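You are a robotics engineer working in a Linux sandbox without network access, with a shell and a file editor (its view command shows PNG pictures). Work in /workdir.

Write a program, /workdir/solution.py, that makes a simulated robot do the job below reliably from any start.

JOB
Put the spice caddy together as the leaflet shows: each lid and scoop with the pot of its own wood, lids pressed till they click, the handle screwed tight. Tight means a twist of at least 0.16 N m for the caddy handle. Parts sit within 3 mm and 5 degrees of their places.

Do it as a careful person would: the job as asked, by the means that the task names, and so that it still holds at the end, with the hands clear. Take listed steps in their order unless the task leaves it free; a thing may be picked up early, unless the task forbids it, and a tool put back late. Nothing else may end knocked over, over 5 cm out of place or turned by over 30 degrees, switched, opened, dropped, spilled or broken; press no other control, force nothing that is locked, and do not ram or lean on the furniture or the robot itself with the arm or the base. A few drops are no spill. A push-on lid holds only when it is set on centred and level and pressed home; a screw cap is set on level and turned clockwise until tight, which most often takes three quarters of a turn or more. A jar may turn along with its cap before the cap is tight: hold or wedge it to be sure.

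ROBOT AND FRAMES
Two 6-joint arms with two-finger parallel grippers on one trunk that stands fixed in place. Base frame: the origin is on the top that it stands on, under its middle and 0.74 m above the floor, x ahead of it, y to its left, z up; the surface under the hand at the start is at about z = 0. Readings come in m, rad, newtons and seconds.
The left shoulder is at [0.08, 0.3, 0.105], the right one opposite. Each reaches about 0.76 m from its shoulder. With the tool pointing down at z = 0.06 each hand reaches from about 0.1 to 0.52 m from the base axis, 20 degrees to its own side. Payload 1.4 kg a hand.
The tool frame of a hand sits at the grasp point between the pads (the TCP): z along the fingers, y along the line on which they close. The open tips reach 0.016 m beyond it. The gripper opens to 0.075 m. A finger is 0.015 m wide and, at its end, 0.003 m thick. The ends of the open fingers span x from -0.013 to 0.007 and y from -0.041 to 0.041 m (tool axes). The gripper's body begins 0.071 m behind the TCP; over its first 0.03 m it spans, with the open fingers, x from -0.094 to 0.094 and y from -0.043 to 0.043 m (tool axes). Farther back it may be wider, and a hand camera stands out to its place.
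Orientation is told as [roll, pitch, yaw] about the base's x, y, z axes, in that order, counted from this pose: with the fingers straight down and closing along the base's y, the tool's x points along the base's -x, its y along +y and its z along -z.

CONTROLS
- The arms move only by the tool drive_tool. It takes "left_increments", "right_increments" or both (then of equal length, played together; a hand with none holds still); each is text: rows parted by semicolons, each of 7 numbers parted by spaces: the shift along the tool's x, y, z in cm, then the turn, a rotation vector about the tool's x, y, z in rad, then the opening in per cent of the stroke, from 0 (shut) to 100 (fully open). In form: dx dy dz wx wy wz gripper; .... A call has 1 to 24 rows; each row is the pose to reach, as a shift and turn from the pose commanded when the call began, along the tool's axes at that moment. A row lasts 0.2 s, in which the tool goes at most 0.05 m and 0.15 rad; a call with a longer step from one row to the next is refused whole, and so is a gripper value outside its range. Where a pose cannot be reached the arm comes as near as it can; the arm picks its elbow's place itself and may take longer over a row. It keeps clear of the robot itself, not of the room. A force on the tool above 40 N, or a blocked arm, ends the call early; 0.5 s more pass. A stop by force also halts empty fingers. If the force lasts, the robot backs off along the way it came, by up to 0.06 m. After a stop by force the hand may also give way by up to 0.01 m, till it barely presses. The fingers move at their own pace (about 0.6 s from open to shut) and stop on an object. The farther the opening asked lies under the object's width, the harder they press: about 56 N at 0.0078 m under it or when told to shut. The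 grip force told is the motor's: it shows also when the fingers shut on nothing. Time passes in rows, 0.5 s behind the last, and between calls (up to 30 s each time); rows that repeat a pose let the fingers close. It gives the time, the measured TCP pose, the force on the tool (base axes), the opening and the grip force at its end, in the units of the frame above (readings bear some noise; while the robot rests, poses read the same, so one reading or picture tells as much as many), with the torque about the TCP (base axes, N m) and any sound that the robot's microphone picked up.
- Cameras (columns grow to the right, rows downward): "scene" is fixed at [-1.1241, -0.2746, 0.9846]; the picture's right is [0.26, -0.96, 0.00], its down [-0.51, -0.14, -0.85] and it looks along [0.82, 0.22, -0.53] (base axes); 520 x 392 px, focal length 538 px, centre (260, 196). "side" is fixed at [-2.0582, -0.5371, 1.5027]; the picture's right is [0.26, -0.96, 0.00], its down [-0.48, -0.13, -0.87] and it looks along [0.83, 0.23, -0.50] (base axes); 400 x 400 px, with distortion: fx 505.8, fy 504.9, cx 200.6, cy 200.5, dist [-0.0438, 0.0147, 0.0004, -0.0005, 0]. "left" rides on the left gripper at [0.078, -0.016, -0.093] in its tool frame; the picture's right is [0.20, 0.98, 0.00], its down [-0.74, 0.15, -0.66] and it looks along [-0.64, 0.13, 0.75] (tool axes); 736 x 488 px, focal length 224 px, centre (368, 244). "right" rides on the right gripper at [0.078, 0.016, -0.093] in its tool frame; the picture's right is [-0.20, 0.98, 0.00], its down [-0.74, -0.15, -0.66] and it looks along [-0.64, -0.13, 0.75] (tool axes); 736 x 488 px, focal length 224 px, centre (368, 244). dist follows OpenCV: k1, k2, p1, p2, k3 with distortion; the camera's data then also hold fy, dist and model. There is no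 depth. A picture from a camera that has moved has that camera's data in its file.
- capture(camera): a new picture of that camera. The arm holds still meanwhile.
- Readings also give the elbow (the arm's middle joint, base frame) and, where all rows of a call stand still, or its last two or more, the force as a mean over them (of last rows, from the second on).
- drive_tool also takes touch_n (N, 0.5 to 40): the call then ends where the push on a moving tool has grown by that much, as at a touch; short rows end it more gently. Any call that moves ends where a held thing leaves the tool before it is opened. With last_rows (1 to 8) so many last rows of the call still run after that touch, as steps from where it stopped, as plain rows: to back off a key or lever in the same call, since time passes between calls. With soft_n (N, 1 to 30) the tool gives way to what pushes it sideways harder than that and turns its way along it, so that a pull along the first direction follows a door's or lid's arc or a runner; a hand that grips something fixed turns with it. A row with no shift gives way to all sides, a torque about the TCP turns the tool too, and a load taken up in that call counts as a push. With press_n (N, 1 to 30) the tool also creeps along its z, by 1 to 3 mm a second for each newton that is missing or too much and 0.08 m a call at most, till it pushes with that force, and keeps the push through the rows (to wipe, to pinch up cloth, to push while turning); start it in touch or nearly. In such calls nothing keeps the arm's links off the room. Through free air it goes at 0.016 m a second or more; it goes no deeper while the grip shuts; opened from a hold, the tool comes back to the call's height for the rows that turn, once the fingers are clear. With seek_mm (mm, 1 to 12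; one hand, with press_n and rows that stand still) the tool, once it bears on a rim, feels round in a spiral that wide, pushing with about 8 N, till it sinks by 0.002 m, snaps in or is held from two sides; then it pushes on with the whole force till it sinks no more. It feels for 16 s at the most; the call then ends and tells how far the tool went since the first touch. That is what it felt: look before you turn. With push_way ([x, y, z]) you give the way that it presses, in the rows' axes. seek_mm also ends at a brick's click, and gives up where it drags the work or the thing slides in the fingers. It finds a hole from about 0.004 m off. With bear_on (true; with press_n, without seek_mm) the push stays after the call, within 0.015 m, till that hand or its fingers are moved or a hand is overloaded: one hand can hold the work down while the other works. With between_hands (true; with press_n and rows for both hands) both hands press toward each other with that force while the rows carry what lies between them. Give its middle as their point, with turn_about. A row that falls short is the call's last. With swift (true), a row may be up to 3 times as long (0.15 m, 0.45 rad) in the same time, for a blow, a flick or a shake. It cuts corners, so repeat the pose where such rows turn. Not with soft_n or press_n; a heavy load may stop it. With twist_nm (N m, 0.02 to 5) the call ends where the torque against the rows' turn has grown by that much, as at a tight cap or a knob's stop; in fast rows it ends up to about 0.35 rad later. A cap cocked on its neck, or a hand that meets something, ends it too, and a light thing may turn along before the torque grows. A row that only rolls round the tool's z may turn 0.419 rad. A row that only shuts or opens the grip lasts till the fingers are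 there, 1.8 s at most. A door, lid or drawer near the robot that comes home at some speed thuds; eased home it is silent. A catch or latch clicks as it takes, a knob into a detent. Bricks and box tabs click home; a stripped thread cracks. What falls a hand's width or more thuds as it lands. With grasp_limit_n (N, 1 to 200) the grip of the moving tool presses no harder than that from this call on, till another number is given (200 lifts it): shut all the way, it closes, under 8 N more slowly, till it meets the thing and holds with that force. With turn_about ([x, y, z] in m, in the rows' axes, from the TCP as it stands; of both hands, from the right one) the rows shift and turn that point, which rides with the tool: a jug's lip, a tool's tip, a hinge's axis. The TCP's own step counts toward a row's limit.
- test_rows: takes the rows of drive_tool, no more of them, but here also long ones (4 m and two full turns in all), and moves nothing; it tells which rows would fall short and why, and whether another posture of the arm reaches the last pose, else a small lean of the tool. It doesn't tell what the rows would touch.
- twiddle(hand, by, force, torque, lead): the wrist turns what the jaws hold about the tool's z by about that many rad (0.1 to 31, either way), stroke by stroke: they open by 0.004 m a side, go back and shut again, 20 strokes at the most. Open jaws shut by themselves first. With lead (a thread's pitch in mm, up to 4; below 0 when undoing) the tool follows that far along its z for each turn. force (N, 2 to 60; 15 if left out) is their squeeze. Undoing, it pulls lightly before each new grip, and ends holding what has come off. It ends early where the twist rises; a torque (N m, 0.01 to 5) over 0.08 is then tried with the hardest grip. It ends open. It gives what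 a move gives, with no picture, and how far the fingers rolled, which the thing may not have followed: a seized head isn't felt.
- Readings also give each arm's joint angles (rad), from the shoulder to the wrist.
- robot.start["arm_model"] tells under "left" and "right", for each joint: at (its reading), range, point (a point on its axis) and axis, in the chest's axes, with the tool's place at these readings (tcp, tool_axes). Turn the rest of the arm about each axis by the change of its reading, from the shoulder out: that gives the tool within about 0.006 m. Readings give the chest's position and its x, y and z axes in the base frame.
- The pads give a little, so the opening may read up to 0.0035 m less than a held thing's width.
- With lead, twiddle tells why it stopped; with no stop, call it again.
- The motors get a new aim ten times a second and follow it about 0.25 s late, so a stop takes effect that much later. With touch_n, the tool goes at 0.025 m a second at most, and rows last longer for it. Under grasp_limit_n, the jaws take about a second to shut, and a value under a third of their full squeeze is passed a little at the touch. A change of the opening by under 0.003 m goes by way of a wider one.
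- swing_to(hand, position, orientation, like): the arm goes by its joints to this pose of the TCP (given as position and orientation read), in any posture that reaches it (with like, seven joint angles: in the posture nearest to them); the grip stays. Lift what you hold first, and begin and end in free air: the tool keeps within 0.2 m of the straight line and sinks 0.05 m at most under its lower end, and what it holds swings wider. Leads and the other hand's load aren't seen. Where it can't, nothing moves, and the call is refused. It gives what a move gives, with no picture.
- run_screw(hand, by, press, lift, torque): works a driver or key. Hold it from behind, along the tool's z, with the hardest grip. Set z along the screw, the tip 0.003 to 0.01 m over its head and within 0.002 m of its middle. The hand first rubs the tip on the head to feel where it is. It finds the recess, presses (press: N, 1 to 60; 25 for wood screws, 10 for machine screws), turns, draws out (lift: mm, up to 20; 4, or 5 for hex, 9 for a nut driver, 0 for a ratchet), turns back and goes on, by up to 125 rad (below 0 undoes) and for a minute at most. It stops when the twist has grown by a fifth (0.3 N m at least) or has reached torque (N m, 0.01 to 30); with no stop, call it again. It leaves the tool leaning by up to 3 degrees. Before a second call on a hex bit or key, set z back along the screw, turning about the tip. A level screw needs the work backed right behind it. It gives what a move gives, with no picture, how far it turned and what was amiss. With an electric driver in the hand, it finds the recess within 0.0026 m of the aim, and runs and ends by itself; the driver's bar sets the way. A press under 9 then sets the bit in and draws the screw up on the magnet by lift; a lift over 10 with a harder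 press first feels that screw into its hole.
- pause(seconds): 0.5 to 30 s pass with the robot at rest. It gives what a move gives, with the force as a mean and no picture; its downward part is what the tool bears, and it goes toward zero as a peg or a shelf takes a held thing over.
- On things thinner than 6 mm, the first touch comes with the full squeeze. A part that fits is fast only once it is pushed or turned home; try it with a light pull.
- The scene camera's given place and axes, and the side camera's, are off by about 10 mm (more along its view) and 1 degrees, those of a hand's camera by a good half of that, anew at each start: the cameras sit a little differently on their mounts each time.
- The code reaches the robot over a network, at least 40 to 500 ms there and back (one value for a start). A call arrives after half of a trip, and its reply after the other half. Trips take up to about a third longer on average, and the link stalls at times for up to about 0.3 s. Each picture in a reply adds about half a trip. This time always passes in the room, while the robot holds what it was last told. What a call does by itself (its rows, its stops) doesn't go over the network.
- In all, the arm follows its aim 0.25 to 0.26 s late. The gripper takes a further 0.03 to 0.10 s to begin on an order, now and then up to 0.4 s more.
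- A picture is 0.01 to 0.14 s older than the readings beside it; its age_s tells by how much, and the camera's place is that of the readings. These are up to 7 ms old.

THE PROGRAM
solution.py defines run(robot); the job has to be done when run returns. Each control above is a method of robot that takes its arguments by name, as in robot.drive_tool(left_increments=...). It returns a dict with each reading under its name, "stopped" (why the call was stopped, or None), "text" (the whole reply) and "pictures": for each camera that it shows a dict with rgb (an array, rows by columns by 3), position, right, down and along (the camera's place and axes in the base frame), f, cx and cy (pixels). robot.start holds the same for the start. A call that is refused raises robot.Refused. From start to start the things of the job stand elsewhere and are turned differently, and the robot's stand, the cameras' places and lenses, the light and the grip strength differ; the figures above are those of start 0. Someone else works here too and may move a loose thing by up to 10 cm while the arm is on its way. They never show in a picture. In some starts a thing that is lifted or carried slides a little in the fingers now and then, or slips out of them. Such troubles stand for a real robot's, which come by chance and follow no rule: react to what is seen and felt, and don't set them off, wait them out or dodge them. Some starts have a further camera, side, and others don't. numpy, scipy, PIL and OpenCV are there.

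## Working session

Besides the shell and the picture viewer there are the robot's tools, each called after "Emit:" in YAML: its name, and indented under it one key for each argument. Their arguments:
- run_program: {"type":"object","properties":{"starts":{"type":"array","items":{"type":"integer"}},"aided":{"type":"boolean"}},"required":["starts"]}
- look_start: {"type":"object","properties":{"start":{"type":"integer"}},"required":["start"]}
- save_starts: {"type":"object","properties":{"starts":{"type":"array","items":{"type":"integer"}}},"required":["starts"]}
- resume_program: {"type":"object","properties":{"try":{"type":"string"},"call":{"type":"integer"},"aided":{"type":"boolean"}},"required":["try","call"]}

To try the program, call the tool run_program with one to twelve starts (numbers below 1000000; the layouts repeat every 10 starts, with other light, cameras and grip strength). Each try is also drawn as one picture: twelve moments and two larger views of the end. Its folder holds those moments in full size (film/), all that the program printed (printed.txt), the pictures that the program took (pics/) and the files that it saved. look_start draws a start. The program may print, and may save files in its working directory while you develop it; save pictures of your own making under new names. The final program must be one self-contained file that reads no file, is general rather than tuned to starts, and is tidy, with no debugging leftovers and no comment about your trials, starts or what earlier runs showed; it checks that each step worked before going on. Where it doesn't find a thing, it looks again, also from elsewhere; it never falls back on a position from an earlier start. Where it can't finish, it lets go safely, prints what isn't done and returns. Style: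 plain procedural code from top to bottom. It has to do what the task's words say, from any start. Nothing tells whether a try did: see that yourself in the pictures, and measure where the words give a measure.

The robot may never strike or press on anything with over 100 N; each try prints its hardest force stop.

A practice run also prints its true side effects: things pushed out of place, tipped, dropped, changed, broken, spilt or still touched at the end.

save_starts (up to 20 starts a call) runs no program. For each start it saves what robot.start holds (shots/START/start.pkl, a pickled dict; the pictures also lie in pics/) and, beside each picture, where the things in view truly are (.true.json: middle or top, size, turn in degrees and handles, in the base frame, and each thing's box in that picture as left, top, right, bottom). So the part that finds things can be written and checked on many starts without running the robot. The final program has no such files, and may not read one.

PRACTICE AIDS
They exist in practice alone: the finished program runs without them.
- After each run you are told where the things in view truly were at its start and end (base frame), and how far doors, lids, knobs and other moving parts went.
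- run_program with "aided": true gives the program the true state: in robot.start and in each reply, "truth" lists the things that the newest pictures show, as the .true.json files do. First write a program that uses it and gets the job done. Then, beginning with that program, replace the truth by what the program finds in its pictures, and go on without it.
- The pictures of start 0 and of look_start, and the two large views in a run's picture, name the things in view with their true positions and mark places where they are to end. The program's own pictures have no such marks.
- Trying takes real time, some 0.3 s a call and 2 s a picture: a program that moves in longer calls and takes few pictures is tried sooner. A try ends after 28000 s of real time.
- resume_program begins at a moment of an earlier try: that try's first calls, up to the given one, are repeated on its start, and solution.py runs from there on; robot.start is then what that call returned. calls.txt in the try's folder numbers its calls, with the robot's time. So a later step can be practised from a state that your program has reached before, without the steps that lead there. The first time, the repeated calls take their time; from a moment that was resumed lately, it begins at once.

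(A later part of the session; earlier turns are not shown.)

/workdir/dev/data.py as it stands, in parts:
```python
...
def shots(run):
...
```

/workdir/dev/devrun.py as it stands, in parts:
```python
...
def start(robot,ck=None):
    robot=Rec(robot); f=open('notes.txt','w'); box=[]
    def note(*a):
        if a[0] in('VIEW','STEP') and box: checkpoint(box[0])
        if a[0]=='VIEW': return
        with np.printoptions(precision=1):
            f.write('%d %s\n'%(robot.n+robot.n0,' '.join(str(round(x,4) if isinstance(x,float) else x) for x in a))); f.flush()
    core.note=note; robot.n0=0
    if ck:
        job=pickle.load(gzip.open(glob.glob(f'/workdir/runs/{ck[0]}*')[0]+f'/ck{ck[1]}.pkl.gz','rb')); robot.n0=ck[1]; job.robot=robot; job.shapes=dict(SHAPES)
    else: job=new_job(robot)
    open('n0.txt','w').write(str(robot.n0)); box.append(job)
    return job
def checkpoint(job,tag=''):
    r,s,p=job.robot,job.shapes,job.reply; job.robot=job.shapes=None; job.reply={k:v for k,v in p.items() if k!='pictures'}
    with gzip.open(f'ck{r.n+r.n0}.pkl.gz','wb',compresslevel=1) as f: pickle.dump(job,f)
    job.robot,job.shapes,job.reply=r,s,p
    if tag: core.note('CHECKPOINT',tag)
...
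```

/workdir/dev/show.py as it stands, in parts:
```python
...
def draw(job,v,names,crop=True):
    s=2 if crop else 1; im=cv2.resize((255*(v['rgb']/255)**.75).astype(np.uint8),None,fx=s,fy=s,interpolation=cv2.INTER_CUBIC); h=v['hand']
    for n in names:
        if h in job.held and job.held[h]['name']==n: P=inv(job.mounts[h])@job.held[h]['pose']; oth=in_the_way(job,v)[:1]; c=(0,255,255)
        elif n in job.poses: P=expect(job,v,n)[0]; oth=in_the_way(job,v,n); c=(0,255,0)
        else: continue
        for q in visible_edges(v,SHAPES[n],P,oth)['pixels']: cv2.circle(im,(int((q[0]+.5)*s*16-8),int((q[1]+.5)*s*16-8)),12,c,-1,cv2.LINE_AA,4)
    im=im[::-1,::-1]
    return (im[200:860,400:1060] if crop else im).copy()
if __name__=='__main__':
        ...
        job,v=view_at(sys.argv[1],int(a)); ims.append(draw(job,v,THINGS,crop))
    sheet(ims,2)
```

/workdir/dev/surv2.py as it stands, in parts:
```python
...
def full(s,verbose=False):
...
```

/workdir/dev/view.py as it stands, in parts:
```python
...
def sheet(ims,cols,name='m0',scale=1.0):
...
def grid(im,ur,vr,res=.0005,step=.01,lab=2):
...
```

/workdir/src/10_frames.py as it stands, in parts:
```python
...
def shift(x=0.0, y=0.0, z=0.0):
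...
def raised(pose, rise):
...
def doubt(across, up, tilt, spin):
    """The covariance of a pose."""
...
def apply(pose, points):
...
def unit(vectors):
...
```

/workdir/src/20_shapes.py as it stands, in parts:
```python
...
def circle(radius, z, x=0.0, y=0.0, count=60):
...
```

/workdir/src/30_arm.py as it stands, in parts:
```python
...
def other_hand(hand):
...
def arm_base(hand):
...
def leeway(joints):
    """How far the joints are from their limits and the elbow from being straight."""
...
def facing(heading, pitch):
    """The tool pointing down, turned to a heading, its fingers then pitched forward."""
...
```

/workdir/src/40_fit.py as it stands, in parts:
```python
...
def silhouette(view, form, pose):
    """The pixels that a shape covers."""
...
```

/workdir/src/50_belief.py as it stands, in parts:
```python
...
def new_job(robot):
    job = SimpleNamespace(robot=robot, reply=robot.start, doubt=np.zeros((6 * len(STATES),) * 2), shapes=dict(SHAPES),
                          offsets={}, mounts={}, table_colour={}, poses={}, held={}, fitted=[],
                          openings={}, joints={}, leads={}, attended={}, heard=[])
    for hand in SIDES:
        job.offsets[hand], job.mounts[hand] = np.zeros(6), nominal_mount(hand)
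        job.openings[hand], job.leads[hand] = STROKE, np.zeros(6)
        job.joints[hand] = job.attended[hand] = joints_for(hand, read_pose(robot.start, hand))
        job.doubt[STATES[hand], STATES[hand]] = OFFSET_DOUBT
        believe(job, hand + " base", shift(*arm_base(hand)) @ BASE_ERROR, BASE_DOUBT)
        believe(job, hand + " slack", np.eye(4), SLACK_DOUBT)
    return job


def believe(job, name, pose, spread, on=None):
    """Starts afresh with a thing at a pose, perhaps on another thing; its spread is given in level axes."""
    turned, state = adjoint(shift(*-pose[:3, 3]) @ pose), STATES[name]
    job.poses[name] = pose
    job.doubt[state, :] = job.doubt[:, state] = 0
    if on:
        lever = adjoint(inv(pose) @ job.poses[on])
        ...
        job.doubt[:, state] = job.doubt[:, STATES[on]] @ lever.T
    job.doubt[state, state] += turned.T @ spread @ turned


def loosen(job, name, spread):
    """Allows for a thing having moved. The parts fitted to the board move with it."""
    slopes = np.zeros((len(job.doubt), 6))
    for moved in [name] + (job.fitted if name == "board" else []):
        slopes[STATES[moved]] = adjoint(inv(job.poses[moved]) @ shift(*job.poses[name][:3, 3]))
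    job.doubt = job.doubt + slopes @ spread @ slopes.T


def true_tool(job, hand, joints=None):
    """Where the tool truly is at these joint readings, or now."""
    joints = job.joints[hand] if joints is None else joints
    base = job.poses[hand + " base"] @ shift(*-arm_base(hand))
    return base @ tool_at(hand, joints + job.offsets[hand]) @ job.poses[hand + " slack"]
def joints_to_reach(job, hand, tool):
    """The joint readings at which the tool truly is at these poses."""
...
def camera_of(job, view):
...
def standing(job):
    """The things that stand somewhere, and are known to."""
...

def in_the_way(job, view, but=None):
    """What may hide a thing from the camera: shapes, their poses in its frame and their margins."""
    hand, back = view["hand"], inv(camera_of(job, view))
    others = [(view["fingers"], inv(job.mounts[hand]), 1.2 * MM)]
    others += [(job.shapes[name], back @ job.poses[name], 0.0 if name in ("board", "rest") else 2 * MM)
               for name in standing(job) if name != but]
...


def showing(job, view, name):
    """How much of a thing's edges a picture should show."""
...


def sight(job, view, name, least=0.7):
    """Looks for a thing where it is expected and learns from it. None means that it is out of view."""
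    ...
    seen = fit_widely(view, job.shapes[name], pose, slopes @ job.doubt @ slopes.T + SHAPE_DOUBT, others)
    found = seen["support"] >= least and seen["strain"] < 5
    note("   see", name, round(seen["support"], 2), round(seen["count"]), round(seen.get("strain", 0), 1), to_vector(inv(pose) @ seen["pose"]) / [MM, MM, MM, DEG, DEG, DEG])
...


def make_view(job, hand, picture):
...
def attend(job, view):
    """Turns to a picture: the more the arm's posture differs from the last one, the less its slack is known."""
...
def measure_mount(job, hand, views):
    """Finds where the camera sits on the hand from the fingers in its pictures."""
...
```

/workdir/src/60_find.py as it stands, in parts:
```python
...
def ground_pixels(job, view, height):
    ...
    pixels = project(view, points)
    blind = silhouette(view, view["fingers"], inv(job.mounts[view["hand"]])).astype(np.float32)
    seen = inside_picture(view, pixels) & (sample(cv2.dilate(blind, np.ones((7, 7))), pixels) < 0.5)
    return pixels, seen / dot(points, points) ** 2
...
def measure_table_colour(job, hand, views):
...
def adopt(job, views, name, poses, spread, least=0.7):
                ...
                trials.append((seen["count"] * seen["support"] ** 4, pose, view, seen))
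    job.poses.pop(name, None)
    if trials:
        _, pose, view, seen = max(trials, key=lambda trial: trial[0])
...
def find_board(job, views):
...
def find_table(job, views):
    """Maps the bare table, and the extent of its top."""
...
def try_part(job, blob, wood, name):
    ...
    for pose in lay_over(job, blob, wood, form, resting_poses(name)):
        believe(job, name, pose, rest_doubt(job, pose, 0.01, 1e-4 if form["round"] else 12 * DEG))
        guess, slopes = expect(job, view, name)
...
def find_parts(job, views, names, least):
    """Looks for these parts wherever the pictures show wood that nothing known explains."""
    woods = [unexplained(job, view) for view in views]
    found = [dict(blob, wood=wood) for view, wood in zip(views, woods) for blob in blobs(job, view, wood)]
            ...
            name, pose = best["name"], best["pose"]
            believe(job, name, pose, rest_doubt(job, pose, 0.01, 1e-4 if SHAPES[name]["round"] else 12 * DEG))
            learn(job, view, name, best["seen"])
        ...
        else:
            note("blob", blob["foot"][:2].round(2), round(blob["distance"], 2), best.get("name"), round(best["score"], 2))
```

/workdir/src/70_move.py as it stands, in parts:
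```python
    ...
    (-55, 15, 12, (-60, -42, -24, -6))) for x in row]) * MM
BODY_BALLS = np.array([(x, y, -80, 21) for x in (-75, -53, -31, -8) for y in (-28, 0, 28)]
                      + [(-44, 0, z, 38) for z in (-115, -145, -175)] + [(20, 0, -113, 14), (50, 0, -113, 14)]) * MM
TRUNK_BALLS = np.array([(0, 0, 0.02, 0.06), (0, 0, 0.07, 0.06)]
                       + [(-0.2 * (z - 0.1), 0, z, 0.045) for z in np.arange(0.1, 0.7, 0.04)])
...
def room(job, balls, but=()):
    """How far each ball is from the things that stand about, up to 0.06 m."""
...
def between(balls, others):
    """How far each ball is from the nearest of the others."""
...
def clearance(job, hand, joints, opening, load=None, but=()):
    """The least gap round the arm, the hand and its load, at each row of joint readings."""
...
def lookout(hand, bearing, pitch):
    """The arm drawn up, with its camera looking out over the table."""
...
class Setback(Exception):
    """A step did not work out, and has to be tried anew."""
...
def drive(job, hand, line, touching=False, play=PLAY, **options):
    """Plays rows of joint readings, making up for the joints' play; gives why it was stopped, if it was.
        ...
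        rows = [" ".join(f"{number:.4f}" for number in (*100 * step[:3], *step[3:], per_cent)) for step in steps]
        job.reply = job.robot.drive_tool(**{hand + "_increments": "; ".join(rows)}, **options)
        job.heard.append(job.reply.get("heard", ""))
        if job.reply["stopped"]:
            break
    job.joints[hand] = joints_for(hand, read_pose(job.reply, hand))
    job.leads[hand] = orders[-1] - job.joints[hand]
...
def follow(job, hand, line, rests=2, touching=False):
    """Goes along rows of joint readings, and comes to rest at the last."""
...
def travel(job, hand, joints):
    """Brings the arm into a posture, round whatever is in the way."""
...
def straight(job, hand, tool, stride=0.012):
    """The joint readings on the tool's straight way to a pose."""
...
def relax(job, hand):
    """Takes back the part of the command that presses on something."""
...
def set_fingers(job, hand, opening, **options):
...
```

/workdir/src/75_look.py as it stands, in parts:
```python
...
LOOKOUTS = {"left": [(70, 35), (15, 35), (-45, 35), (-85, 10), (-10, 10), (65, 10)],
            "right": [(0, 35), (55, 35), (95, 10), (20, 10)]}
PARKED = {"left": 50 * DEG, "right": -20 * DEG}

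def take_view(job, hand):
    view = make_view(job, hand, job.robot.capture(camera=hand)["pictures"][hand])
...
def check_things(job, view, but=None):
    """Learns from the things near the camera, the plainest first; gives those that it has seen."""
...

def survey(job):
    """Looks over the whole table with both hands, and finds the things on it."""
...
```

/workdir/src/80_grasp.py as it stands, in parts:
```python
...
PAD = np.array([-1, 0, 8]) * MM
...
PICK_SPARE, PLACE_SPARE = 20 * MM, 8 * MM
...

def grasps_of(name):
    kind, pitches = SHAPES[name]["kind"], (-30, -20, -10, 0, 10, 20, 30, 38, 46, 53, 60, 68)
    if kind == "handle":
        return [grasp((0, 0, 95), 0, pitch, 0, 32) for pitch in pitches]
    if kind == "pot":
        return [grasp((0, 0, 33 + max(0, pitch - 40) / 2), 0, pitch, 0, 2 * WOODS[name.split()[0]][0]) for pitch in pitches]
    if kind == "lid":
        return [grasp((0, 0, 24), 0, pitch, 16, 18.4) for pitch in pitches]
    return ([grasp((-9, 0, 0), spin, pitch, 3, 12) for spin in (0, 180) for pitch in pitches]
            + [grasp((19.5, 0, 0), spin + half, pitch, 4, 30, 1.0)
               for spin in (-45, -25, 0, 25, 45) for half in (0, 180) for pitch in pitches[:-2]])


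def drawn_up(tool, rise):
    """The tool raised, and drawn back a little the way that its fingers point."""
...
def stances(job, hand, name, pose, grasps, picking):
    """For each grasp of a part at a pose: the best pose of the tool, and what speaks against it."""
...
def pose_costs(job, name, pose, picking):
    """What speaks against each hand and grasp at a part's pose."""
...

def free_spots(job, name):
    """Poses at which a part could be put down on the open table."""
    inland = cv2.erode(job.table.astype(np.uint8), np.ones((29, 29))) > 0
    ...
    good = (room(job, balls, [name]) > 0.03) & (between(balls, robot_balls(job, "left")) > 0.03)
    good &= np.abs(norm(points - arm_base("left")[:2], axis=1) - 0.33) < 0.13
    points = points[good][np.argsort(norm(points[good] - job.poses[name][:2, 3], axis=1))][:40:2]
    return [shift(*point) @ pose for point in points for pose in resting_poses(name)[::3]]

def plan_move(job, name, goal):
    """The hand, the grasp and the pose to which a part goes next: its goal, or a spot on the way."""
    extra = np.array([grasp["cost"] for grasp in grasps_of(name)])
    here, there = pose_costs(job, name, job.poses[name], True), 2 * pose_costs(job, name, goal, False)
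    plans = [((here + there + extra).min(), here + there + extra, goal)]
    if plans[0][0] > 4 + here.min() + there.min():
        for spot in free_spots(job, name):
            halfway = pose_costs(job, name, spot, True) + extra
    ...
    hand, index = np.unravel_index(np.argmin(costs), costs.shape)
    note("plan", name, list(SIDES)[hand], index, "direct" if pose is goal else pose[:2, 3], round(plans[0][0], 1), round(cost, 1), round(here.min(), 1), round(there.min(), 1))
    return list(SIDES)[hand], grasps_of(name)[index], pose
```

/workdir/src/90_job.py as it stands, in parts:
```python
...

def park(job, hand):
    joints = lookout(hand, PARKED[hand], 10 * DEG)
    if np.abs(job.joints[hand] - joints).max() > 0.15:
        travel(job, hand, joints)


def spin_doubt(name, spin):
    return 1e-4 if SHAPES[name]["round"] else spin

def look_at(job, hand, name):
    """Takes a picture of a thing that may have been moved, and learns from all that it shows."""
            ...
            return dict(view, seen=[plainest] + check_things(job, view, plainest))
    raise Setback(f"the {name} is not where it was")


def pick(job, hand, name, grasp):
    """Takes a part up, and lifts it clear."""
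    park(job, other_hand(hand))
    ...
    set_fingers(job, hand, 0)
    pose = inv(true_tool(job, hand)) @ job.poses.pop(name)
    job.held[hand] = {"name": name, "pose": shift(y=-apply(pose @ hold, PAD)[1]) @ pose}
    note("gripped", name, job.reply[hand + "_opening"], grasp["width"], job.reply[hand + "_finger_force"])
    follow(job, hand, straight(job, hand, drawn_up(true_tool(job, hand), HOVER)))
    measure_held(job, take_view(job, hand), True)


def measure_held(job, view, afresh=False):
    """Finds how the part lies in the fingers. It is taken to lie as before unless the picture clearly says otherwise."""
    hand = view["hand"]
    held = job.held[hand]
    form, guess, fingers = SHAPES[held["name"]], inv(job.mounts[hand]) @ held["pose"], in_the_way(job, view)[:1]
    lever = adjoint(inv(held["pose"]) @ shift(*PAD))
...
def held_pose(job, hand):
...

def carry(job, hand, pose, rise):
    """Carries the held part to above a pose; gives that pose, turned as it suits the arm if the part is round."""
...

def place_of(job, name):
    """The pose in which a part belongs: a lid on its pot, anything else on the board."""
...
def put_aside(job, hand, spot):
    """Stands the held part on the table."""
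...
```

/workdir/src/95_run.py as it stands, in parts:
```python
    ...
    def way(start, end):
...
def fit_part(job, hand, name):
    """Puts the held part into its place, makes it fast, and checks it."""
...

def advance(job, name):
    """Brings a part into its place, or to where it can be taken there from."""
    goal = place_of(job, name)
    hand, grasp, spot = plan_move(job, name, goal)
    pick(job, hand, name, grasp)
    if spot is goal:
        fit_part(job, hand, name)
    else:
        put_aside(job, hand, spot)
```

```bash
cd /workdir; python - <<'E'
def sub(f,a,b):
    s=open(f).read(); assert a in s,(f,a); open(f,'w').write(s.replace(a,b))
def cut(f,a,b,new=''):
    s=open(f).read(); i=s.index(a); j=s.index(b,i) if b else len(s); open(f,'w').write(s[:i]+new+s[j:])
f='src/50_belief.py'
sub(f,'''    job.doubt[state, state] += turned.T @ spread @ turned
''','''    job.doubt[state, state] += turned.T @ spread @ turned
    for part in job.fitted if name == "board" else []:
        believe(job, part, pose @ PLACES[part], doubt(0.7 * MM, 0.5 * MM, 0.7 * DEG, spin_doubt(part, 2 * DEG)), name)


def forget(job, name):
    """Drops a thing from what is known. The parts fitted to the board go with it."""
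    for gone in [name] + (job.fitted if name == "board" else []):
        job.poses.pop(gone, None)


def spin_doubt(name, spin):
    """How a round part is turned about its axis neither shows nor matters."""
    return 1e-4 if SHAPES[name]["round"] else spin
''')
sub(f,'attended={}, heard=[])','attended={}, heard=[], last_seen={}, viewpoints=[])')
f='src/60_find.py'
sub(f,'''    blind = silhouette(view, view["fingers"], inv(job.mounts[view["hand"]])).astype(np.float32)
''','''    blind = sum(silhouette(view, form, pose) for form, pose, _ in in_hand(job, view)).astype(np.float32)
''')
sub(f,'    job.poses.pop(name, None)\n','    forget(job, name)\n')
sub(f,'1e-4 if form["round"] else 12 * DEG','spin_doubt(name, 12 * DEG)')
sub(f,'1e-4 if SHAPES[name]["round"] else 12 * DEG','spin_doubt(name, 12 * DEG)')
sub(f,'''that nothing known explains."""
    woods''','''that nothing known explains; gives what stays unexplained."""
    left_over = []
    woods''')
sub(f,'''        else:
            note("blob", blob["foot"][:2].round(2), round(blob["distance"], 2), best.get("name"), round(best["score"], 2))
''','''        else:
            left_over.append(blob["foot"])
            note("blob", blob["foot"][:2] * 100, round(blob["distance"], 2), best.get("name"), round(best["score"], 2))
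    return left_over
''')
cut('src/50_belief.py','def in_the_way','def showing','''def in_hand(job, view, but=None):
    """The fingers and what they hold: shapes, their poses in the camera's frame and their margins."""
    back, held = inv(job.mounts[view["hand"]]), job.held.get(view["hand"])
    load = [(SHAPES[held["name"]], back @ held["pose"], 1.5 * MM)] if held and held["name"] != but else []
    return [(view["fingers"], back, 1.2 * MM)] + load


def in_the_way(job, view, but=None):
    """All that may hide a thing from the camera."""
    back = inv(camera_of(job, view))
    return in_hand(job, view, but) + [(SHAPES[name], back @ job.poses[name], 0.0 if name in ("board", "rest") else 2 * MM)
                                      for name in standing(job) if name != but]


''')
for f in ('src/50_belief.py','src/60_find.py'):
    s=open(f).read().replace('job.shapes[','SHAPES[').replace(' shapes=dict(SHAPES),',''); open(f,'w').write(s)
f='src/75_look.py'
cut(f,'def survey',None,'''def viewpoint(job, hand, point, distance):
    """A posture in which the hand's camera looks down on a point, unlike those tried lately; and what speaks against it."""
    base = arm_base(hand)
    aside, out, up, pitch, spin = (grid.ravel() for grid in np.meshgrid(
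        [-0.35, 0, 0.35], np.arange(0.14, 0.63, 0.06), [0.1, 0.14, 0.19, 0.25], np.arange(0, 51, 10) * DEG, [-1.0, 0, 1.0]))
    bearing = np.arctan2(*(point - base)[1::-1]) + aside
    tools = shift(base[0] + out * np.cos(bearing), base[1] + out * np.sin(bearing), up) @ facing(bearing + spin, pitch)
    joints, cameras = joints_to_reach(job, hand, tools), tools @ job.mounts[hand]
    rays, seen = point - cameras[:, :3, 3], (inv(cameras) @ np.r_[point, 1])[:, :3]
    costs = ((np.log(norm(rays, axis=1) / distance) / 0.25) ** 2 + (np.arccos(-unit(rays)[:, 2]) / 0.6) ** 2
             + (1 - unit(seen) @ unit(np.array([0, -0.4, 1]))) / 0.04 + 0.2 * spin ** 2)
    for earlier in job.viewpoints[-6:]:
        costs += 4 * np.exp(-(norm(cameras[:, :3, 3] - earlier, axis=1) / 0.06) ** 2)
    best = np.argsort(np.where(leeway(joints) > 0.08, costs, np.inf))[:80]
    sight_lines = np.concatenate([np.linspace(cameras[best, :3, 3], point, 12, axis=1)[:, :-2], np.zeros((80, 10, 1))], axis=2)
    costs = costs[best] + 10 * (np.minimum(room(job, sight_lines), between(sight_lines, TRUNK_BALLS)).min(axis=1) < 0.01)
    costs[clearance(job, hand, joints[best], STROKE, job.held.get(hand)) < 0.03] = np.inf
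    return joints[best[np.argmin(costs)]], costs.min()


def look_down_on(job, point, distance):
    """Takes a picture of a point from nearby, with the hand that suits it better."""
    choices = {hand: viewpoint(job, hand, point, distance) for hand in job.held or SIDES}
    hand = min(choices, key=lambda hand: choices[hand][1])
    if not np.isfinite(choices[hand][1]):
        raise Setback("no hand can get a closer look")
    park(job, other_hand(hand))
    if hand not in job.held:
        job.openings[hand] = STROKE
    travel(job, hand, choices[hand][0])
    view = take_view(job, hand)
    job.viewpoints.append(camera_of(job, view)[:3, 3])
    return view


def look_round(job):
    """Takes pictures of the whole table with both hands."""
    views = []
    for hand, lookouts in LOOKOUTS.items():
        for bearing, pitch in lookouts:
            follow(job, hand, [lookout(hand, bearing * DEG, pitch * DEG)], 1)
            views.append(take_view(job, hand))
    return views


def get_ready(job):
    """Draws both arms up, and gets to know their cameras; gives the pictures taken."""
    views = [make_view(job, hand, job.robot.start["pictures"][hand]) for hand in SIDES]
    for hand in SIDES:
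        bearing = -SIDES[hand] * job.joints[hand][0]
        follow(job, hand, straight(job, hand, shift(*true_tool(job, hand)[:2, 3], 0.16) @ facing(bearing, 8 * DEG), 0.03), 0)
        follow(job, hand, [lookout(hand, bearing, 25 * DEG)], 0)
    views += look_round(job)
    for hand in SIDES:
        own = [view for view in views if view["hand"] == hand]
        measure_mount(job, hand, own)
        measure_table_colour(job, hand, own)
    return views


def weed_out(job, views):
    """Learns from the pictures, and forgets the loose things that they do not bear out."""
    votes = dict.fromkeys(standing(job), 0)
    for view in views:
        attend(job, view)
        for name in sorted(votes, key=lambda name: -showing(job, view, name)):
            votes[name] += {None: 0, True: 3, False: -1}[sight(job, view, name)]
    for name in votes:
        if votes[name] < 0 and name not in job.fitted:
            note("weeded", name)
            forget(job, name)


def take_stock(job, views):
    """Finds what is not yet known in pictures of the whole table; gives the places of what stays unexplained."""
    if "board" not in job.poses:
        find_board(job, [view for view in views if view["hand"] == "left"]) or find_board(job, views)
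    weed_out(job, views)
    find_table(job, views)
    for name, find in (("leaflet", find_leaflet), ("rest", find_rest)):
        if name not in job.poses:
            find(job, views)
    for least in (0.8, 0.6):
        unexplained = find_parts(job, views, loose_parts(job), least)
    weed_out(job, views)
    return unexplained


def loose_parts(job):
    return [name for name in PLACES if name not in job.fitted + [held["name"] for held in job.held.values()]]


def search_near(job, name, point, distance):
    """Looks for a thing from nearby; tells whether it is found."""
    view = look_down_on(job, point, distance)
    check_things(job, view)
    if name == "board":
        find_board(job, [view])
    else:
        find_parts(job, [view], loose_parts(job), 0.65)
    return name in job.poses


def search(job, name):
    """Finds a thing anew: round where it last was, then all over the table, then at whatever is unexplained."""
    if name in job.last_seen:
        point = job.last_seen.pop(name) * [1, 1, 0]
        if any(search_near(job, name, point, distance) for distance in (0.28, 0.28, 0.33)):
            return
    for hand in SIDES:
        park(job, hand)
    unexplained, visited = take_stock(job, look_round(job)), []
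    for point in unexplained:
        if name not in job.poses and all(norm(point - other) > 0.06 for other in visited):
            visited.append(point)
            search_near(job, name, point, 0.2)
    if name not in job.poses:
        raise Setback(f"the {name} is not to be found")
''')
sub(f,'def take_view','''def park(job, hand):
    joints = lookout(hand, PARKED[hand], 10 * DEG)
    if np.abs(job.joints[hand] - joints).max() > 0.15:
        travel(job, hand, joints)


def take_view''')
sub('src/50_belief.py','found = seen["support"] >= least and seen["strain"] < 5','found = bool(seen["support"] >= least and seen["strain"] < 5)')
f='src/90_job.py'
cut(f,'def park','def look_at')
sub(f,'''    raise Setback(f"the {name} is not where it was")''','''    job.last_seen[name] = job.poses[name][:3, 3]
    raise Setback(f"the {name} is not where it was")''')
sub(f,'def pick(job, hand, name, grasp):\n    """Takes a part up, and lifts it clear."""','def pick(job, hand, name, grasp, spot):\n    """Takes a part up that is bound for a spot, or for its place, and lifts it clear."""')
sub(f,'''    pose = inv(true_tool(job, hand)) @ job.poses.pop(name)
    job.held[hand] = {"name": name, "pose": shift(y=-apply(pose @ hold, PAD)[1]) @ pose}
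    note("gripped", name, job.reply[hand + "_opening"], grasp["width"], job.reply[hand + "_finger_force"])
''','''    note("gripped", name, job.reply[hand + "_opening"], grasp["width"], job.reply[hand + "_finger_force"])
    if not -5 * MM < job.reply[hand + "_opening"] - grasp["width"] < 3 * MM:
        set_fingers(job, hand, grasp["width"] + PICK_SPARE)
        raise Setback(f"the fingers did not close on the {name} as they should")
    pose = inv(true_tool(job, hand)) @ job.poses.pop(name)
    job.held[hand] = {"name": name, "pose": shift(y=-apply(pose @ hold, PAD)[1]) @ pose, "spot": spot, "setbacks": 0}
''')
sub(f,'in_the_way(job, view)[:1]','in_hand(job, view, held["name"])')
f='src/70_move.py'
sub(f,'''        job.reply = job.robot.drive_tool(**{hand + "_increments": "; ".join(rows)}, **options)
''','''        try:
            job.reply = job.robot.drive_tool(**{hand + "_increments": "; ".join(rows)}, **options)
        except job.robot.Refused as refusal:
            raise Setback(f"a move of the {hand} arm was refused: {refusal}")
''')
f='src/80_grasp.py'
sub(f,'''def plan_move(job, name, goal):
    """The hand, the grasp and the pose to which a part goes next: its goal, or a spot on the way."""''','''def plan_move(job, name, goal):
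    """The hand and the grasp for a part, and the spot on the way to its goal where it is put down, if any."""''')
sub(f,'here + there + extra, goal)]','here + there + extra, None)]')
sub(f,'"direct" if pose is goal else pose[:2, 3]','"direct" if pose is None else pose[:2, 3] * 100')
sub(f,'def free_spots(job, name):\n    """Poses at which a part could be put down on the open table."""','def free_spots(job, name, near):\n    """Poses near a point at which a part could be put down on the open table."""')
sub(f,'points[good] - job.poses[name][:2, 3]','points[good] - near[:2]')
sub(f,'in free_spots(job, name):','in free_spots(job, name, job.poses[name][:3, 3]):')
f='src/90_job.py'
cut(f,'def carry','def place_of','''def stance_with_load(job, hand, pose):
    """The best pose of the tool for having the held part at a pose, and what speaks against it."""
    held = job.held[hand]
    grasp = {"pose": inv(held["pose"]), "width": job.reply[hand + "_opening"]}
    return [result[0] for result in stances(job, hand, held["name"], pose, [grasp], False)]


def carry(job, hand, pose, rise):
    """Carries the held part to above a pose; gives that pose, turned as it suits the arm if the part is round."""
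    held = job.held[hand]
    tool, cost = stance_with_load(job, hand, pose)
    if not np.isfinite(cost):
        held["setbacks"] += 2
        raise Setback(f"the {held['name']} cannot be put down as it is held")
    travel(job, hand, joints_to_reach(job, hand, raised(tool, rise)))
    return tool @ held["pose"]


''')
cut('src/95_run.py','def advance',None,'''def advance(job, name):
    """Brings a part into its place, or to where it can be taken there from."""
    for needed in ["board"] + [name] * (not job.held):
        if needed not in job.poses:
            search(job, needed)
    if not job.held:
        hand, grasp, spot = plan_move(job, name, place_of(job, name))
        pick(job, hand, name, grasp, spot)
    [(hand, held)] = job.held.items()
    if held["setbacks"] > 2:
        spots = free_spots(job, name, held_pose(job, hand)[:3, 3])
        put_aside(job, hand, min(spots, key=lambda spot: stance_with_load(job, hand, spot)[1]))
    elif held["spot"] is not None:
        put_aside(job, hand, held["spot"])
    else:
        fit_part(job, hand, name)


def recover(job):
    """After a setback: notes a part that has left the fingers, lifts the hands clear, and drops what is no longer so."""
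    for hand in SIDES:
        if hand in job.held:
            job.held[hand]["setbacks"] += 1
            relax(job, hand)
            if job.reply[hand + "_opening"] < 4 * MM:
                job.last_seen[job.held[hand]["name"]] = held_pose(job, hand)[:3, 3]
                del job.held[hand]
        for rise in (0.05, 0.03, 0.015):
            joints = joints_to_reach(job, hand, raised(true_tool(job, hand), rise))
            if true_tool(job, hand)[2, 3] < 0.16 and leeway(joints) > 0.03:
                drive(job, hand, np.linspace(job.joints[hand], joints, 6)[1:])
                break
    for name in job.last_seen:
        forget(job, name)


def assemble(job):
    setbacks = 0
    for name in PLACES:
        while name not in job.fitted and setbacks < 25:
            note("STEP", name)
            try:
                advance(job, name)
            except Setback as setback:
                print(f"Trying again: {setback}.")
                note("SETBACK", setback)
                setbacks += 1
                recover(job)
''')
s=open('dev/devrun.py').read().replace("; job.shapes=dict(SHAPES)\n","\n        for k,v in vars(new_job(type('R',(),{'start':job.reply}))).items(): hasattr(job,k) or setattr(job,k,v)\n").replace("r,s,p=job.robot,job.shapes,job.reply; job.robot=job.shapes=None","r,p=job.robot,job.reply; job.robot=None").replace("job.robot,job.shapes,job.reply=r,s,p","job.robot,job.reply=r,p"); open('dev/devrun.py','w').write(s)
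E
cat > solution.py <<'E'
import sys; sys.path.insert(0,'/workdir/dev')
from devrun import *
def run(robot):
    job=start(robot,('015',175)); assemble(job)
E
cat > dev/n.sh <<'E'
#!/bin/bash
# brief notes of a run
f=$(ls -d /workdir/runs/$1* | head -1)/notes.txt
grep -v "drive\|  see\|blob\|found\|travel\|held tight\|held wide\|turned\|at grasp" $f | cut -c1-${2:-130}
E
chmod +x dev/n.sh
```

```text
(no output)
```

Emit:
resume_program:
  try: "015_start31"
  call: 175
  aided: true

```text
start 31: the program ran to its end; ended at 3261 s after 1239 calls; force stops 0; side effects: none; picture: runs/016_start31/film.png
truly, at the start (base frame, m): caddy board middle [0.357, 0.199, 0.017], turned -91.0 degrees; ash spice pot middle [0.333, 0.426, 0.025], turned 156.0 degrees; ash spice scoop middle [0.17, -0.025, 0.007], turned -119.0 degrees; cherry spice pot middle [0.16, 0.487, 0.025], turned -161.0 degrees; cherry spice scoop middle [0.285, -0.256, 0.007], turned 140.0 degrees; walnut spice pot middle [0.215, 0.631, 0.025], turned 115.0 degrees; walnut spice scoop middle [0.223, 0.132, 0.007], turned 122.0 degrees; ash pot lid middle [0.564, -0.063, 0.016], turned -101.0 degrees; cherry pot lid middle [0.384, 0.013, 0.016], turned 116.0 degrees; walnut pot lid middle [0.488, -0.27, 0.016], turned -142.0 degrees; caddy handle middle [0.385, 0.544, 0.056], turned -165.0 degrees; leaflet middle [0.571, 0.304, 0.133], turned -92.0 degrees; oiled scoop middle [0.341, -0.543, 0.024], turned 0.0 degrees; scoop rest middle [0.266, -0.08, 0.007], turned -90.0 degrees; oiled scoop middle [0.341, -0.634, 0.024], turned 0.0 degrees; oiled scoop rest middle [0.336, -0.635, 0.007], turned -90.0 degrees
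truly, at the end (base frame, m): caddy board middle [0.358, 0.201, 0.017], turned -91.0 degrees; ash spice pot middle [0.406, 0.28, 0.036], turned 131.0 degrees; ash spice scoop middle [0.31, 0.279, 0.026], turned -117.0 degrees; cherry spice pot middle [0.405, 0.199, 0.036], turned 170.0 degrees; cherry spice scoop middle [0.285, -0.256, 0.007], turned 140.0 degrees; walnut spice pot middle [0.402, 0.119, 0.036], turned 27.0 degrees; walnut spice scoop middle [0.223, 0.132, 0.007], turned 122.0 degrees; ash pot lid middle [0.406, 0.28, 0.071], turned -72.0 degrees; cherry pot lid middle [0.405, 0.199, 0.071], turned -167.0 degrees; walnut pot lid middle [0.402, 0.119, 0.071], turned -94.0 degrees; caddy handle middle [0.35, 0.201, 0.076], turned 138.0 degrees; oiled spoon middle [0.158, -0.531, 0.02], turned 0.0 degrees; oiled scoop middle [0.341, -0.543, 0.024], turned 0.0 degrees; oiled spoon middle [0.158, -0.6, 0.02], turned 0.0 degrees; scoop rest middle [0.266, -0.08, 0.007], turned -90.0 degrees; oiled spoon rest middle [0.162, -0.635, 0.007], turned -90.0 degrees
Trying again: the ash pot is not where it was.
Trying again: the ash scoop does not sit in its place.
Trying again: the ash scoop is not where it was.
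Trying again: the ash scoop is not to be found.
Trying again: the ash scoop is not to be found.
Trying again: the ash scoop is not to be found.
Trying again: the ash scoop is not to be found.
Trying again: the ash scoop is not to be found.
Trying again: the ash scoop is not to be found.
Trying again: the ash scoop is not to be found.
Trying again: the ash scoop is not to be found.
Trying again: the ash scoop is not to be found.
Trying again: the ash scoop is not to be found.
Trying again: the ash scoop is not to be found.
Trying again: the ash scoop is not to be found.
Trying again: the ash scoop is not to be found.
Trying again: the ash scoop is not to be found.
Trying again: the ash scoop is not to be found.
Trying again: the ash scoop is not to be found.
Trying again: the ash scoop is not to be found.
Trying again: the ash scoop is not to be found.
Trying again: the ash scoop is not to be found.
Trying again: the ash scoop is not to be found.
Trying again: the ash scoop is not to be found.
Trying again: the ash scoop is not to be found.
```

```bash
cd /workdir; dev/n.sh 016 | grep -v "STEP\|line up" | head -64; N=$(grep -m1 "does not sit" runs/016_start31/notes.txt | cut -d' ' -f1); awk -v n=$N '$1>n-16 && $1<=n+3' runs/016_start31/notes.txt | grep "scoop\|held\|line up\|see board" | cut -c1-120
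```

```text
175 plan ash pot left 3 direct 0.2 0.2 0.2 0.0
177 SETBACK the ash pot is not where it was
180 plan ash pot left 3 direct 0.2 0.2 0.2 0.0
188 gripped ash pot 0.0548 0.056 55.1
198 lowered [ 0.9  0.2 -0.5  0.3 -0.4 -0.3]
202 placed ash pot [-0.3 -0.1 -0.2  0.1 -0.1 60. ]
202 plan cherry pot left 3 direct 1.7 1.7 0.1 1.6
210 gripped cherry pot 0.0497 0.051 54.5
220 lowered [ 1.1  1.1  1.   0.5 -0.8  0.2]
224 placed cherry pot [ 0.8  0.4 -0.2 -0.2  0.1 60. ]
224 plan walnut pot left 4 direct 0.3 0.3 0.1 0.2
232 gripped walnut pot 0.0444 0.046 54.7
243 lowered [ 0.5  0.4  0.6  0.5 -0.5  0.4]
247 placed walnut pot [ 0.5  0.5 -0.6  0.1  0.  -0. ]
247 plan ash lid left 7 direct 3.9 3.9 0.8 0.5
255 gripped ash lid 0.0173 0.0184 54.7
265 lowered [ 1.3 -0.5  2.  -0.2 -0.4 -0.2]
266 press 6 [1.19, -0.68, 7.35] 
267 press 10 [0.63, -0.76, 11.43] 
268 press 14 [1.16, -0.02, 14.3] snap
272 placed ash lid [ 0.1 -0.1  0.6 -0.   1.4 29.9]
272 plan cherry lid left 4 direct 0.7 0.7 0.1 0.6
280 gripped cherry lid 0.0172 0.0184 54.7
290 lowered [ 0.3 -1.1  2.4 -0.6 -0.1  0.4]
291 press 6 [2.55, -1.36, 7.01] 
292 press 10 [1.93, -0.52, 11.09] 
293 press 14 [1.5, -0.15, 14.73] snap
297 placed cherry lid [ 0.3  0.4  0.2  0.4  0.5 75. ]
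297 plan walnut lid right 4 [14.  8.] 5.9 3.7 0.1 0.5
306 gripped walnut lid 0.0175 0.0184 54.6
311 lowered [ 4.2 -0.1 -0.7 -0.3 -0.5 -0. ]
314 plan walnut lid right 7 direct 3.9 3.9 0.1 0.5
322 gripped walnut lid 0.0174 0.0184 55.3
332 lowered [ 1.3  0.3  2.8 -0.2 -0.3 -0. ]
333 press 6 [1.77, 3.15, 7.33] 
334 press 10 [1.05, 1.9, 10.4] snap
338 placed walnut lid [-0.1  0.4  0.3 -0.4  1.  45. ]
338 plan ash scoop left 37 direct 1.3 1.3 0.0 0.1
347 gripped ash scoop 0.0286 0.03 54.8
357 lowered [-0.4  0.5  1.1  0.2 -0.1  0.1]
361 SETBACK the ash scoop does not sit in its place
362 plan ash scoop left 37 direct 1.2 1.2 0.1 0.1
367 SETBACK the ash scoop is not where it was
347 gripped ash scoop 0.0286 0.03 54.8
349    held tight 0.4 28 [ 0.3 -0.3 -0.3  0.2  0.1 -0. ]
349    held wide 0.78 56 [ 1.  -1.4 -0.1  0.9 -0.1  0.5]
351    see board 0.82 168 0.8 [ 0.  -1.8  0.2  0.1 -0.   0.2]
351    held tight 0.79 57 [-0.  -0.  -0.  -0.1 -0.1  0. ]
351    held wide 0.83 59 [-1.2  0.4 -1.1  0.2  0.4  0.1]
353 line up [ 1.4 -0.9 23.4 -0.3 -0.2 -0.3]
354    see board 0.96 189 0.9 [ 1.2 -0.5  0.1  0.   0.  -0.3]
354    held tight 0.71 51 [ 0. -0.  0.  0.  0.  0.]
354    held wide 0.77 56 [-0.5  0.  -0.5 -0.   0.2 -0.1]
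356 line up [-0.2  0.5 15.4  0.   0.1  0. ]
361    see board 0.83 156 0.6 [-0.2 -0.5  0.4 -0.   0.  -0. ]
361    see ash scoop 0.7 65 1.7 [-0.3  0.1 -0.2  2.6  1.2 -2.6]
361 SETBACK the ash scoop does not sit in its place
362 STEP ash scoop
362 plan ash scoop left 37 direct 1.2 1.2 0.1 0.1
364    see ash scoop 0.74 75 1.8 [ 0.2  1.1 -0.3  2.6  1.5 -2.7]
364    see board 0.87 159 1.7 [ 0.6  0.8 -0.1  0.1 -0.  -0. ]
```

```bash
cd /workdir/dev; export OMP_NUM_THREADS=1 OPENBLAS_NUM_THREADS=1; sed -i 's/im\[200:860,400:1060\]/im[260:760,480:980]/; s/sheet(ims,2)/sheet(ims,3 if crop else 2)/' show.py; python show.py 016 344 349 354 361 364 367; python - <<'E'
from rec import load
last=None
for k,(n,kw,r) in enumerate(load('016',False)[:200]):
    for t in r.get('truth') or []:
        if t['name']=='ash spice scoop' and (t['centre'],t['yaw'])!=last: last=t['centre'],t['yaw']; print(k+175,last,t['tilt'],end='; ')
E
```

```text
175 ([0.17, -0.025, 0.007], -119.0) 0; 347 ([0.174, -0.03, 0.008], -144.0) 2; 348 ([0.174, -0.028, 0.046], -144.0) 1; 350 ([0.313, 0.28, 0.065], -116.0) 2; 352 ([0.311, 0.279, 0.054], -117.0) 2; 353 ([0.31, 0.279, 0.049], -117.0) 1; 355 ([0.31, 0.279, 0.045], -117.0) 1; 356 ([0.311, 0.279, 0.041], -117.0) 1; 357 ([0.311, 0.279, 0.027], -117.0) 2; 359 ([0.31, 0.279, 0.026], -117.0) 8; 
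```

View /workdir/pics/m0.png

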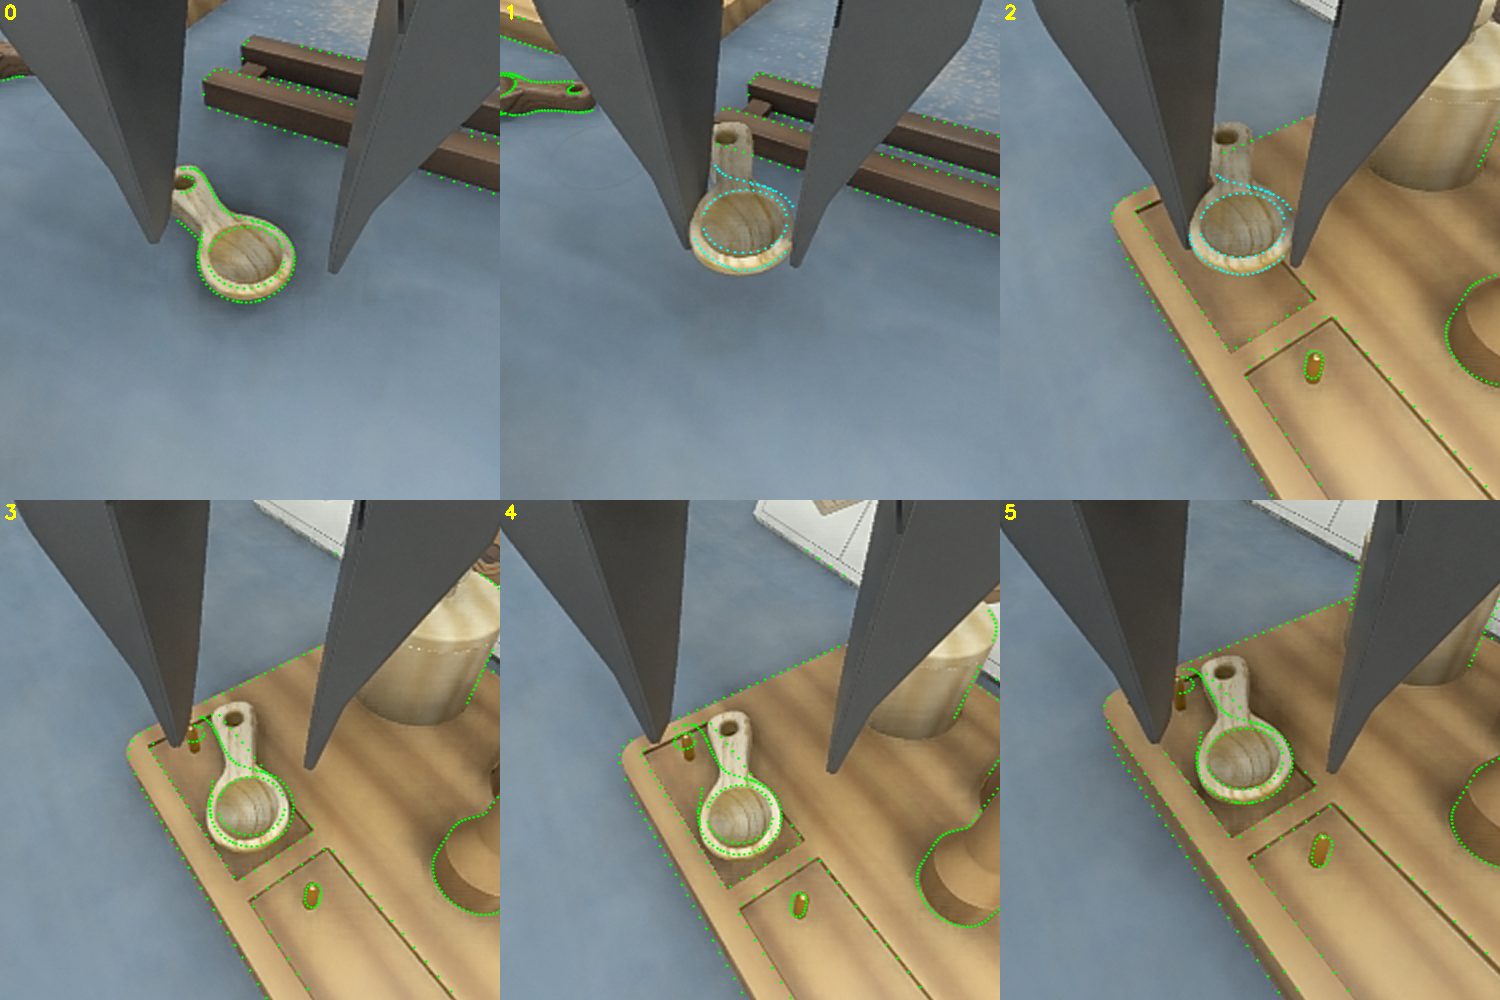

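```bash
cd /workdir; cat > dev/ed.py <<'E'
def sub(f,a,b):
    f='/workdir/src/'+[x for x in __import__('os').listdir('/workdir/src') if x.startswith(str(f))][0]
    s=open(f).read(); assert a in s,(f,a); open(f,'w').write(s.replace(a,b))
def cut(f,a,b,new=''):
    f='/workdir/src/'+[x for x in __import__('os').listdir('/workdir/src') if x.startswith(str(f))][0]
    s=open(f).read(); i=s.index(a); j=s.index(b,i) if b else len(s); open(f,'w').write(s[:i]+new+s[j:])
E
cd dev; python - <<'E'
from ed import *
cut(80,'def grasps_of','def drawn_up','''def grasps_of(name):
    kind, pitches = SHAPES[name]["kind"], (-40, -30, -20, -10, 0, 10, 20, 30, 38, 46, 52, 57)
    if kind == "handle":
        return [grasp((0, 0, 95), 0, pitch, 0, 32) for pitch in pitches + (62, 68)]
    if kind == "pot":
        return [grasp((0, 0, 33 + max(0, pitch - 38) / 2), 0, pitch, 0, 2 * WOODS[name.split()[0]][0]) for pitch in pitches]
    if kind == "lid":
        return [grasp((0, 0, 24), 0, pitch, 16, 18.4) for pitch in pitches]
    return [grasp((x, 0, 0), spin, pitch, 3, width, cost) for x, width, cost in ((-4, 12, 0.0), (19.5, 30, 0.7), (-26, 18, 1.0))
            for spin in (0, 180) for pitch in pitches[:-1]]


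''')
sub(70,'for y in (-28, 0, 28)]','for y in (-24, 0, 24)]')
sub(80,'- 0.33) < 0.13','- 0.35) < 0.17')
E
cat > plan0.py <<'E'
from replay import *
import time
def mkjob(s):
    old=pickle.load(open(f'job{s}.pkl','rb')); job=new_job(type('R',(),{'start':shots(f'006_start{s}')[0]['state']}))
    for k in('poses','offsets','mounts','table','bare','reply'): setattr(job,k,getattr(old,k))
    job.poses={n:p for n,p in job.poses.items()}
    for h in SIDES: job.joints[h]=lookout(h,PARKED[h],10*DEG); job.poses.setdefault(h+' base',shift(*arm_base(h))@BASE_ERROR); job.poses[h+' slack']=np.eye(4)
    return job
if __name__=='__main__':
  for s in map(int,sys.argv[1:]):
    job=mkjob(s); out=[]; t0=time.time()
    for n in PLACES:
        goal=job.poses['board']@PLACES[n]; o=n[0]+n.split()[-1][:3]+':'
        for k in range(3):
            try: h,g,P=plan_move(job,n,goal)
            except Setback: o+='FAIL'; break
            G=g['pose']; o+='%s%d%s'%(h[0].upper(),round(np.arcsin(-G[2,0])/DEG),{.7:'b',1:'e'}.get(g['cost'],''))+'(%s)'%NOTES[-1].split()[-3]
            if P is None: break
            job.poses[n]=P
        job.poses[n]=goal; out.append(o)
    print(s,' '.join(out),round(time.time()-t0))
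E
export OMP_NUM_THREADS=1 OPENBLAS_NUM_THREADS=1; (python plan0.py 20 21 22 23 24 > a.txt &  python plan0.py 25 26 27 28 29 > b.txt; wait); cat a.txt b.txt
```

```text
20 hhan:L68(11.2)L10(0.3) apot:L57(9.2)L0(0.2) cpot:L30(2.6) wpot:L10(0.3) alid:R30(2.5) clid:L0(1.3) wlid:L10(0.6) asco:L10b(1.7) csco:L0(4.9)L-10b(1.8) wsco:L0(0.2) 15
21 hhan:L10(0.9) apot:L0(0.2) cpot:L0(1.6) wpot:L10(0.3) alid:L38(3.9) clid:L10(1.1) wlid:R30(2.5) asco:L10e(1.8) csco:R0(4.9)L-10b(1.8) wsco:L0(3.4)L0(0.3) 18
22 hhan:L10(0.7) apot:L10(0.4) cpot:L0(1.8) wpot:L0(0.3) alid:R10(0.6) clid:R20(1.3) wlid:R10(1.0) asco:R-20b(6.1)L10b(1.0) csco:R0(7.1)L0e(4.0) wsco:FAIL 17
23 hhan:L38(3.7) apot:L38(4.1) cpot:L52(14.0)L10(6.5) wpot:L20(1.1) alid:L20(1.4) clid:L20(5.3) wlid:L30(2.6) asco:R0(4.6)L20(1.4) csco:R0(12.6)R-30b(9.4) wsco:L10(0.4) 24
24 hhan:L10(0.7) apot:L0(0.4) cpot:L20(5.9)L0(2.2) wpot:L10(0.4) alid:L30(2.8) clid:L10(0.7) wlid:L10(0.6) asco:R0(4.4)L-10(1.1) csco:L-10b(2.2) wsco:R20b(2.7) 12
25 hhan:L20(1.1) apot:L0(0.3) cpot:L0(2.4) wpot:L20(1.1) alid:L10(0.6) clid:L20(1.4) wlid:L20(2.4) asco:R0(4.2)L10b(1.2) csco:L-10b(2.5) wsco:L20b(2.4) 12
26 hhan:L10(0.7) apot:L0(0.2) cpot:L0(1.6) wpot:L0(0.1) alid:R0(3.8)L10(0.8) clid:L30(3.5) wlid:L38(4.4) asco:L-10b(5.8)L20(1.5) csco:L-10b(2.3) wsco:L0(0.4) 13
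27 hhan:L10(2.6) apot:L20(1.1) cpot:L0(1.5) wpot:L0(0.3) alid:L38(4.0) clid:L10(1.1) wlid:L10(0.6) asco:R10(4.3)L-10(1.1) csco:L-20(2.9) wsco:R20(1.8) 10
28 hhan:L30(2.3) apot:L38(4.4) cpot:L10(3.7) wpot:L20(1.1) alid:L20(1.4) clid:L10(1.9) wlid:L10(0.6) asco:L0b(2.1) csco:R0(5.5)L-10b(2.4) wsco:L10b(3.4) 13
29 hhan:L20(1.1) apot:L0(0.2) cpot:L30(2.8) wpot:L0(0.2) alid:L0(0.5) clid:L0(1.4) wlid:L20(1.7) asco:R0(4.2)L-10(1.1) csco:R0(5.5)L-10b(2.4) wsco:L0(1.4) 18
```

```bash
cd /workdir/dev; export OMP_NUM_THREADS=1 OPENBLAS_NUM_THREADS=1; cat > map.py <<'E'
from plan0 import *
def chart(job,S=900):
    im=np.full((int(1.0*S),int(1.3*S),3),40,np.uint8); px=lambda p:np.c_[(.85-p[...,1].ravel())*S,(.85-p[...,0].ravel())*S].astype(np.int32)
    for u in px(CELLS[job.table]): cv2.circle(im,tuple(u.tolist()),4,(70,80,100),-1)
    for n in standing(job):
        for pc in SHAPES[n]['pieces']: cv2.polylines(im,[cv2.convexHull(px(apply(job.poses[n],pc['points'])))],True,{'a':(255,255,200),'c':(255,120,80),'w':(170,130,110)}.get(n[0],(120,255,120)),1)
    for h in SIDES: cv2.circle(im,tuple(px(arm_base(h))[0].tolist()),int(.055*S),(255,255,255),1)
    cv2.circle(im,tuple(px(np.zeros(3))[0].tolist()),int(.06*S),(255,255,255),1)
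    return im
if __name__=='__main__':
    ims=[]
    for s in (22,23):
        job=mkjob(s); ims.append(chart(job,500))
        for n in PLACES:
            goal=job.poses['board']@PLACES[n]
            if (s,n) in((22,'walnut scoop'),(22,'cherry scoop'),(23,'cherry scoop'),(23,'cherry pot')): print(s,n,pose_costs(job,n,job.poses[n],True).min(1),pose_costs(job,n,goal,False).min(1))
            job.poses[n]=goal
    sheet(ims,2)
E
python map.py
```

```text
22 cherry scoop [   inf 0.0175] [1.4418    inf]
22 walnut scoop [  inf 0.097] [inf inf]
23 cherry pot [2.3576    inf] [3.1451    inf]
23 cherry scoop [0.1043 0.1126] [4.4203 3.6547]
```

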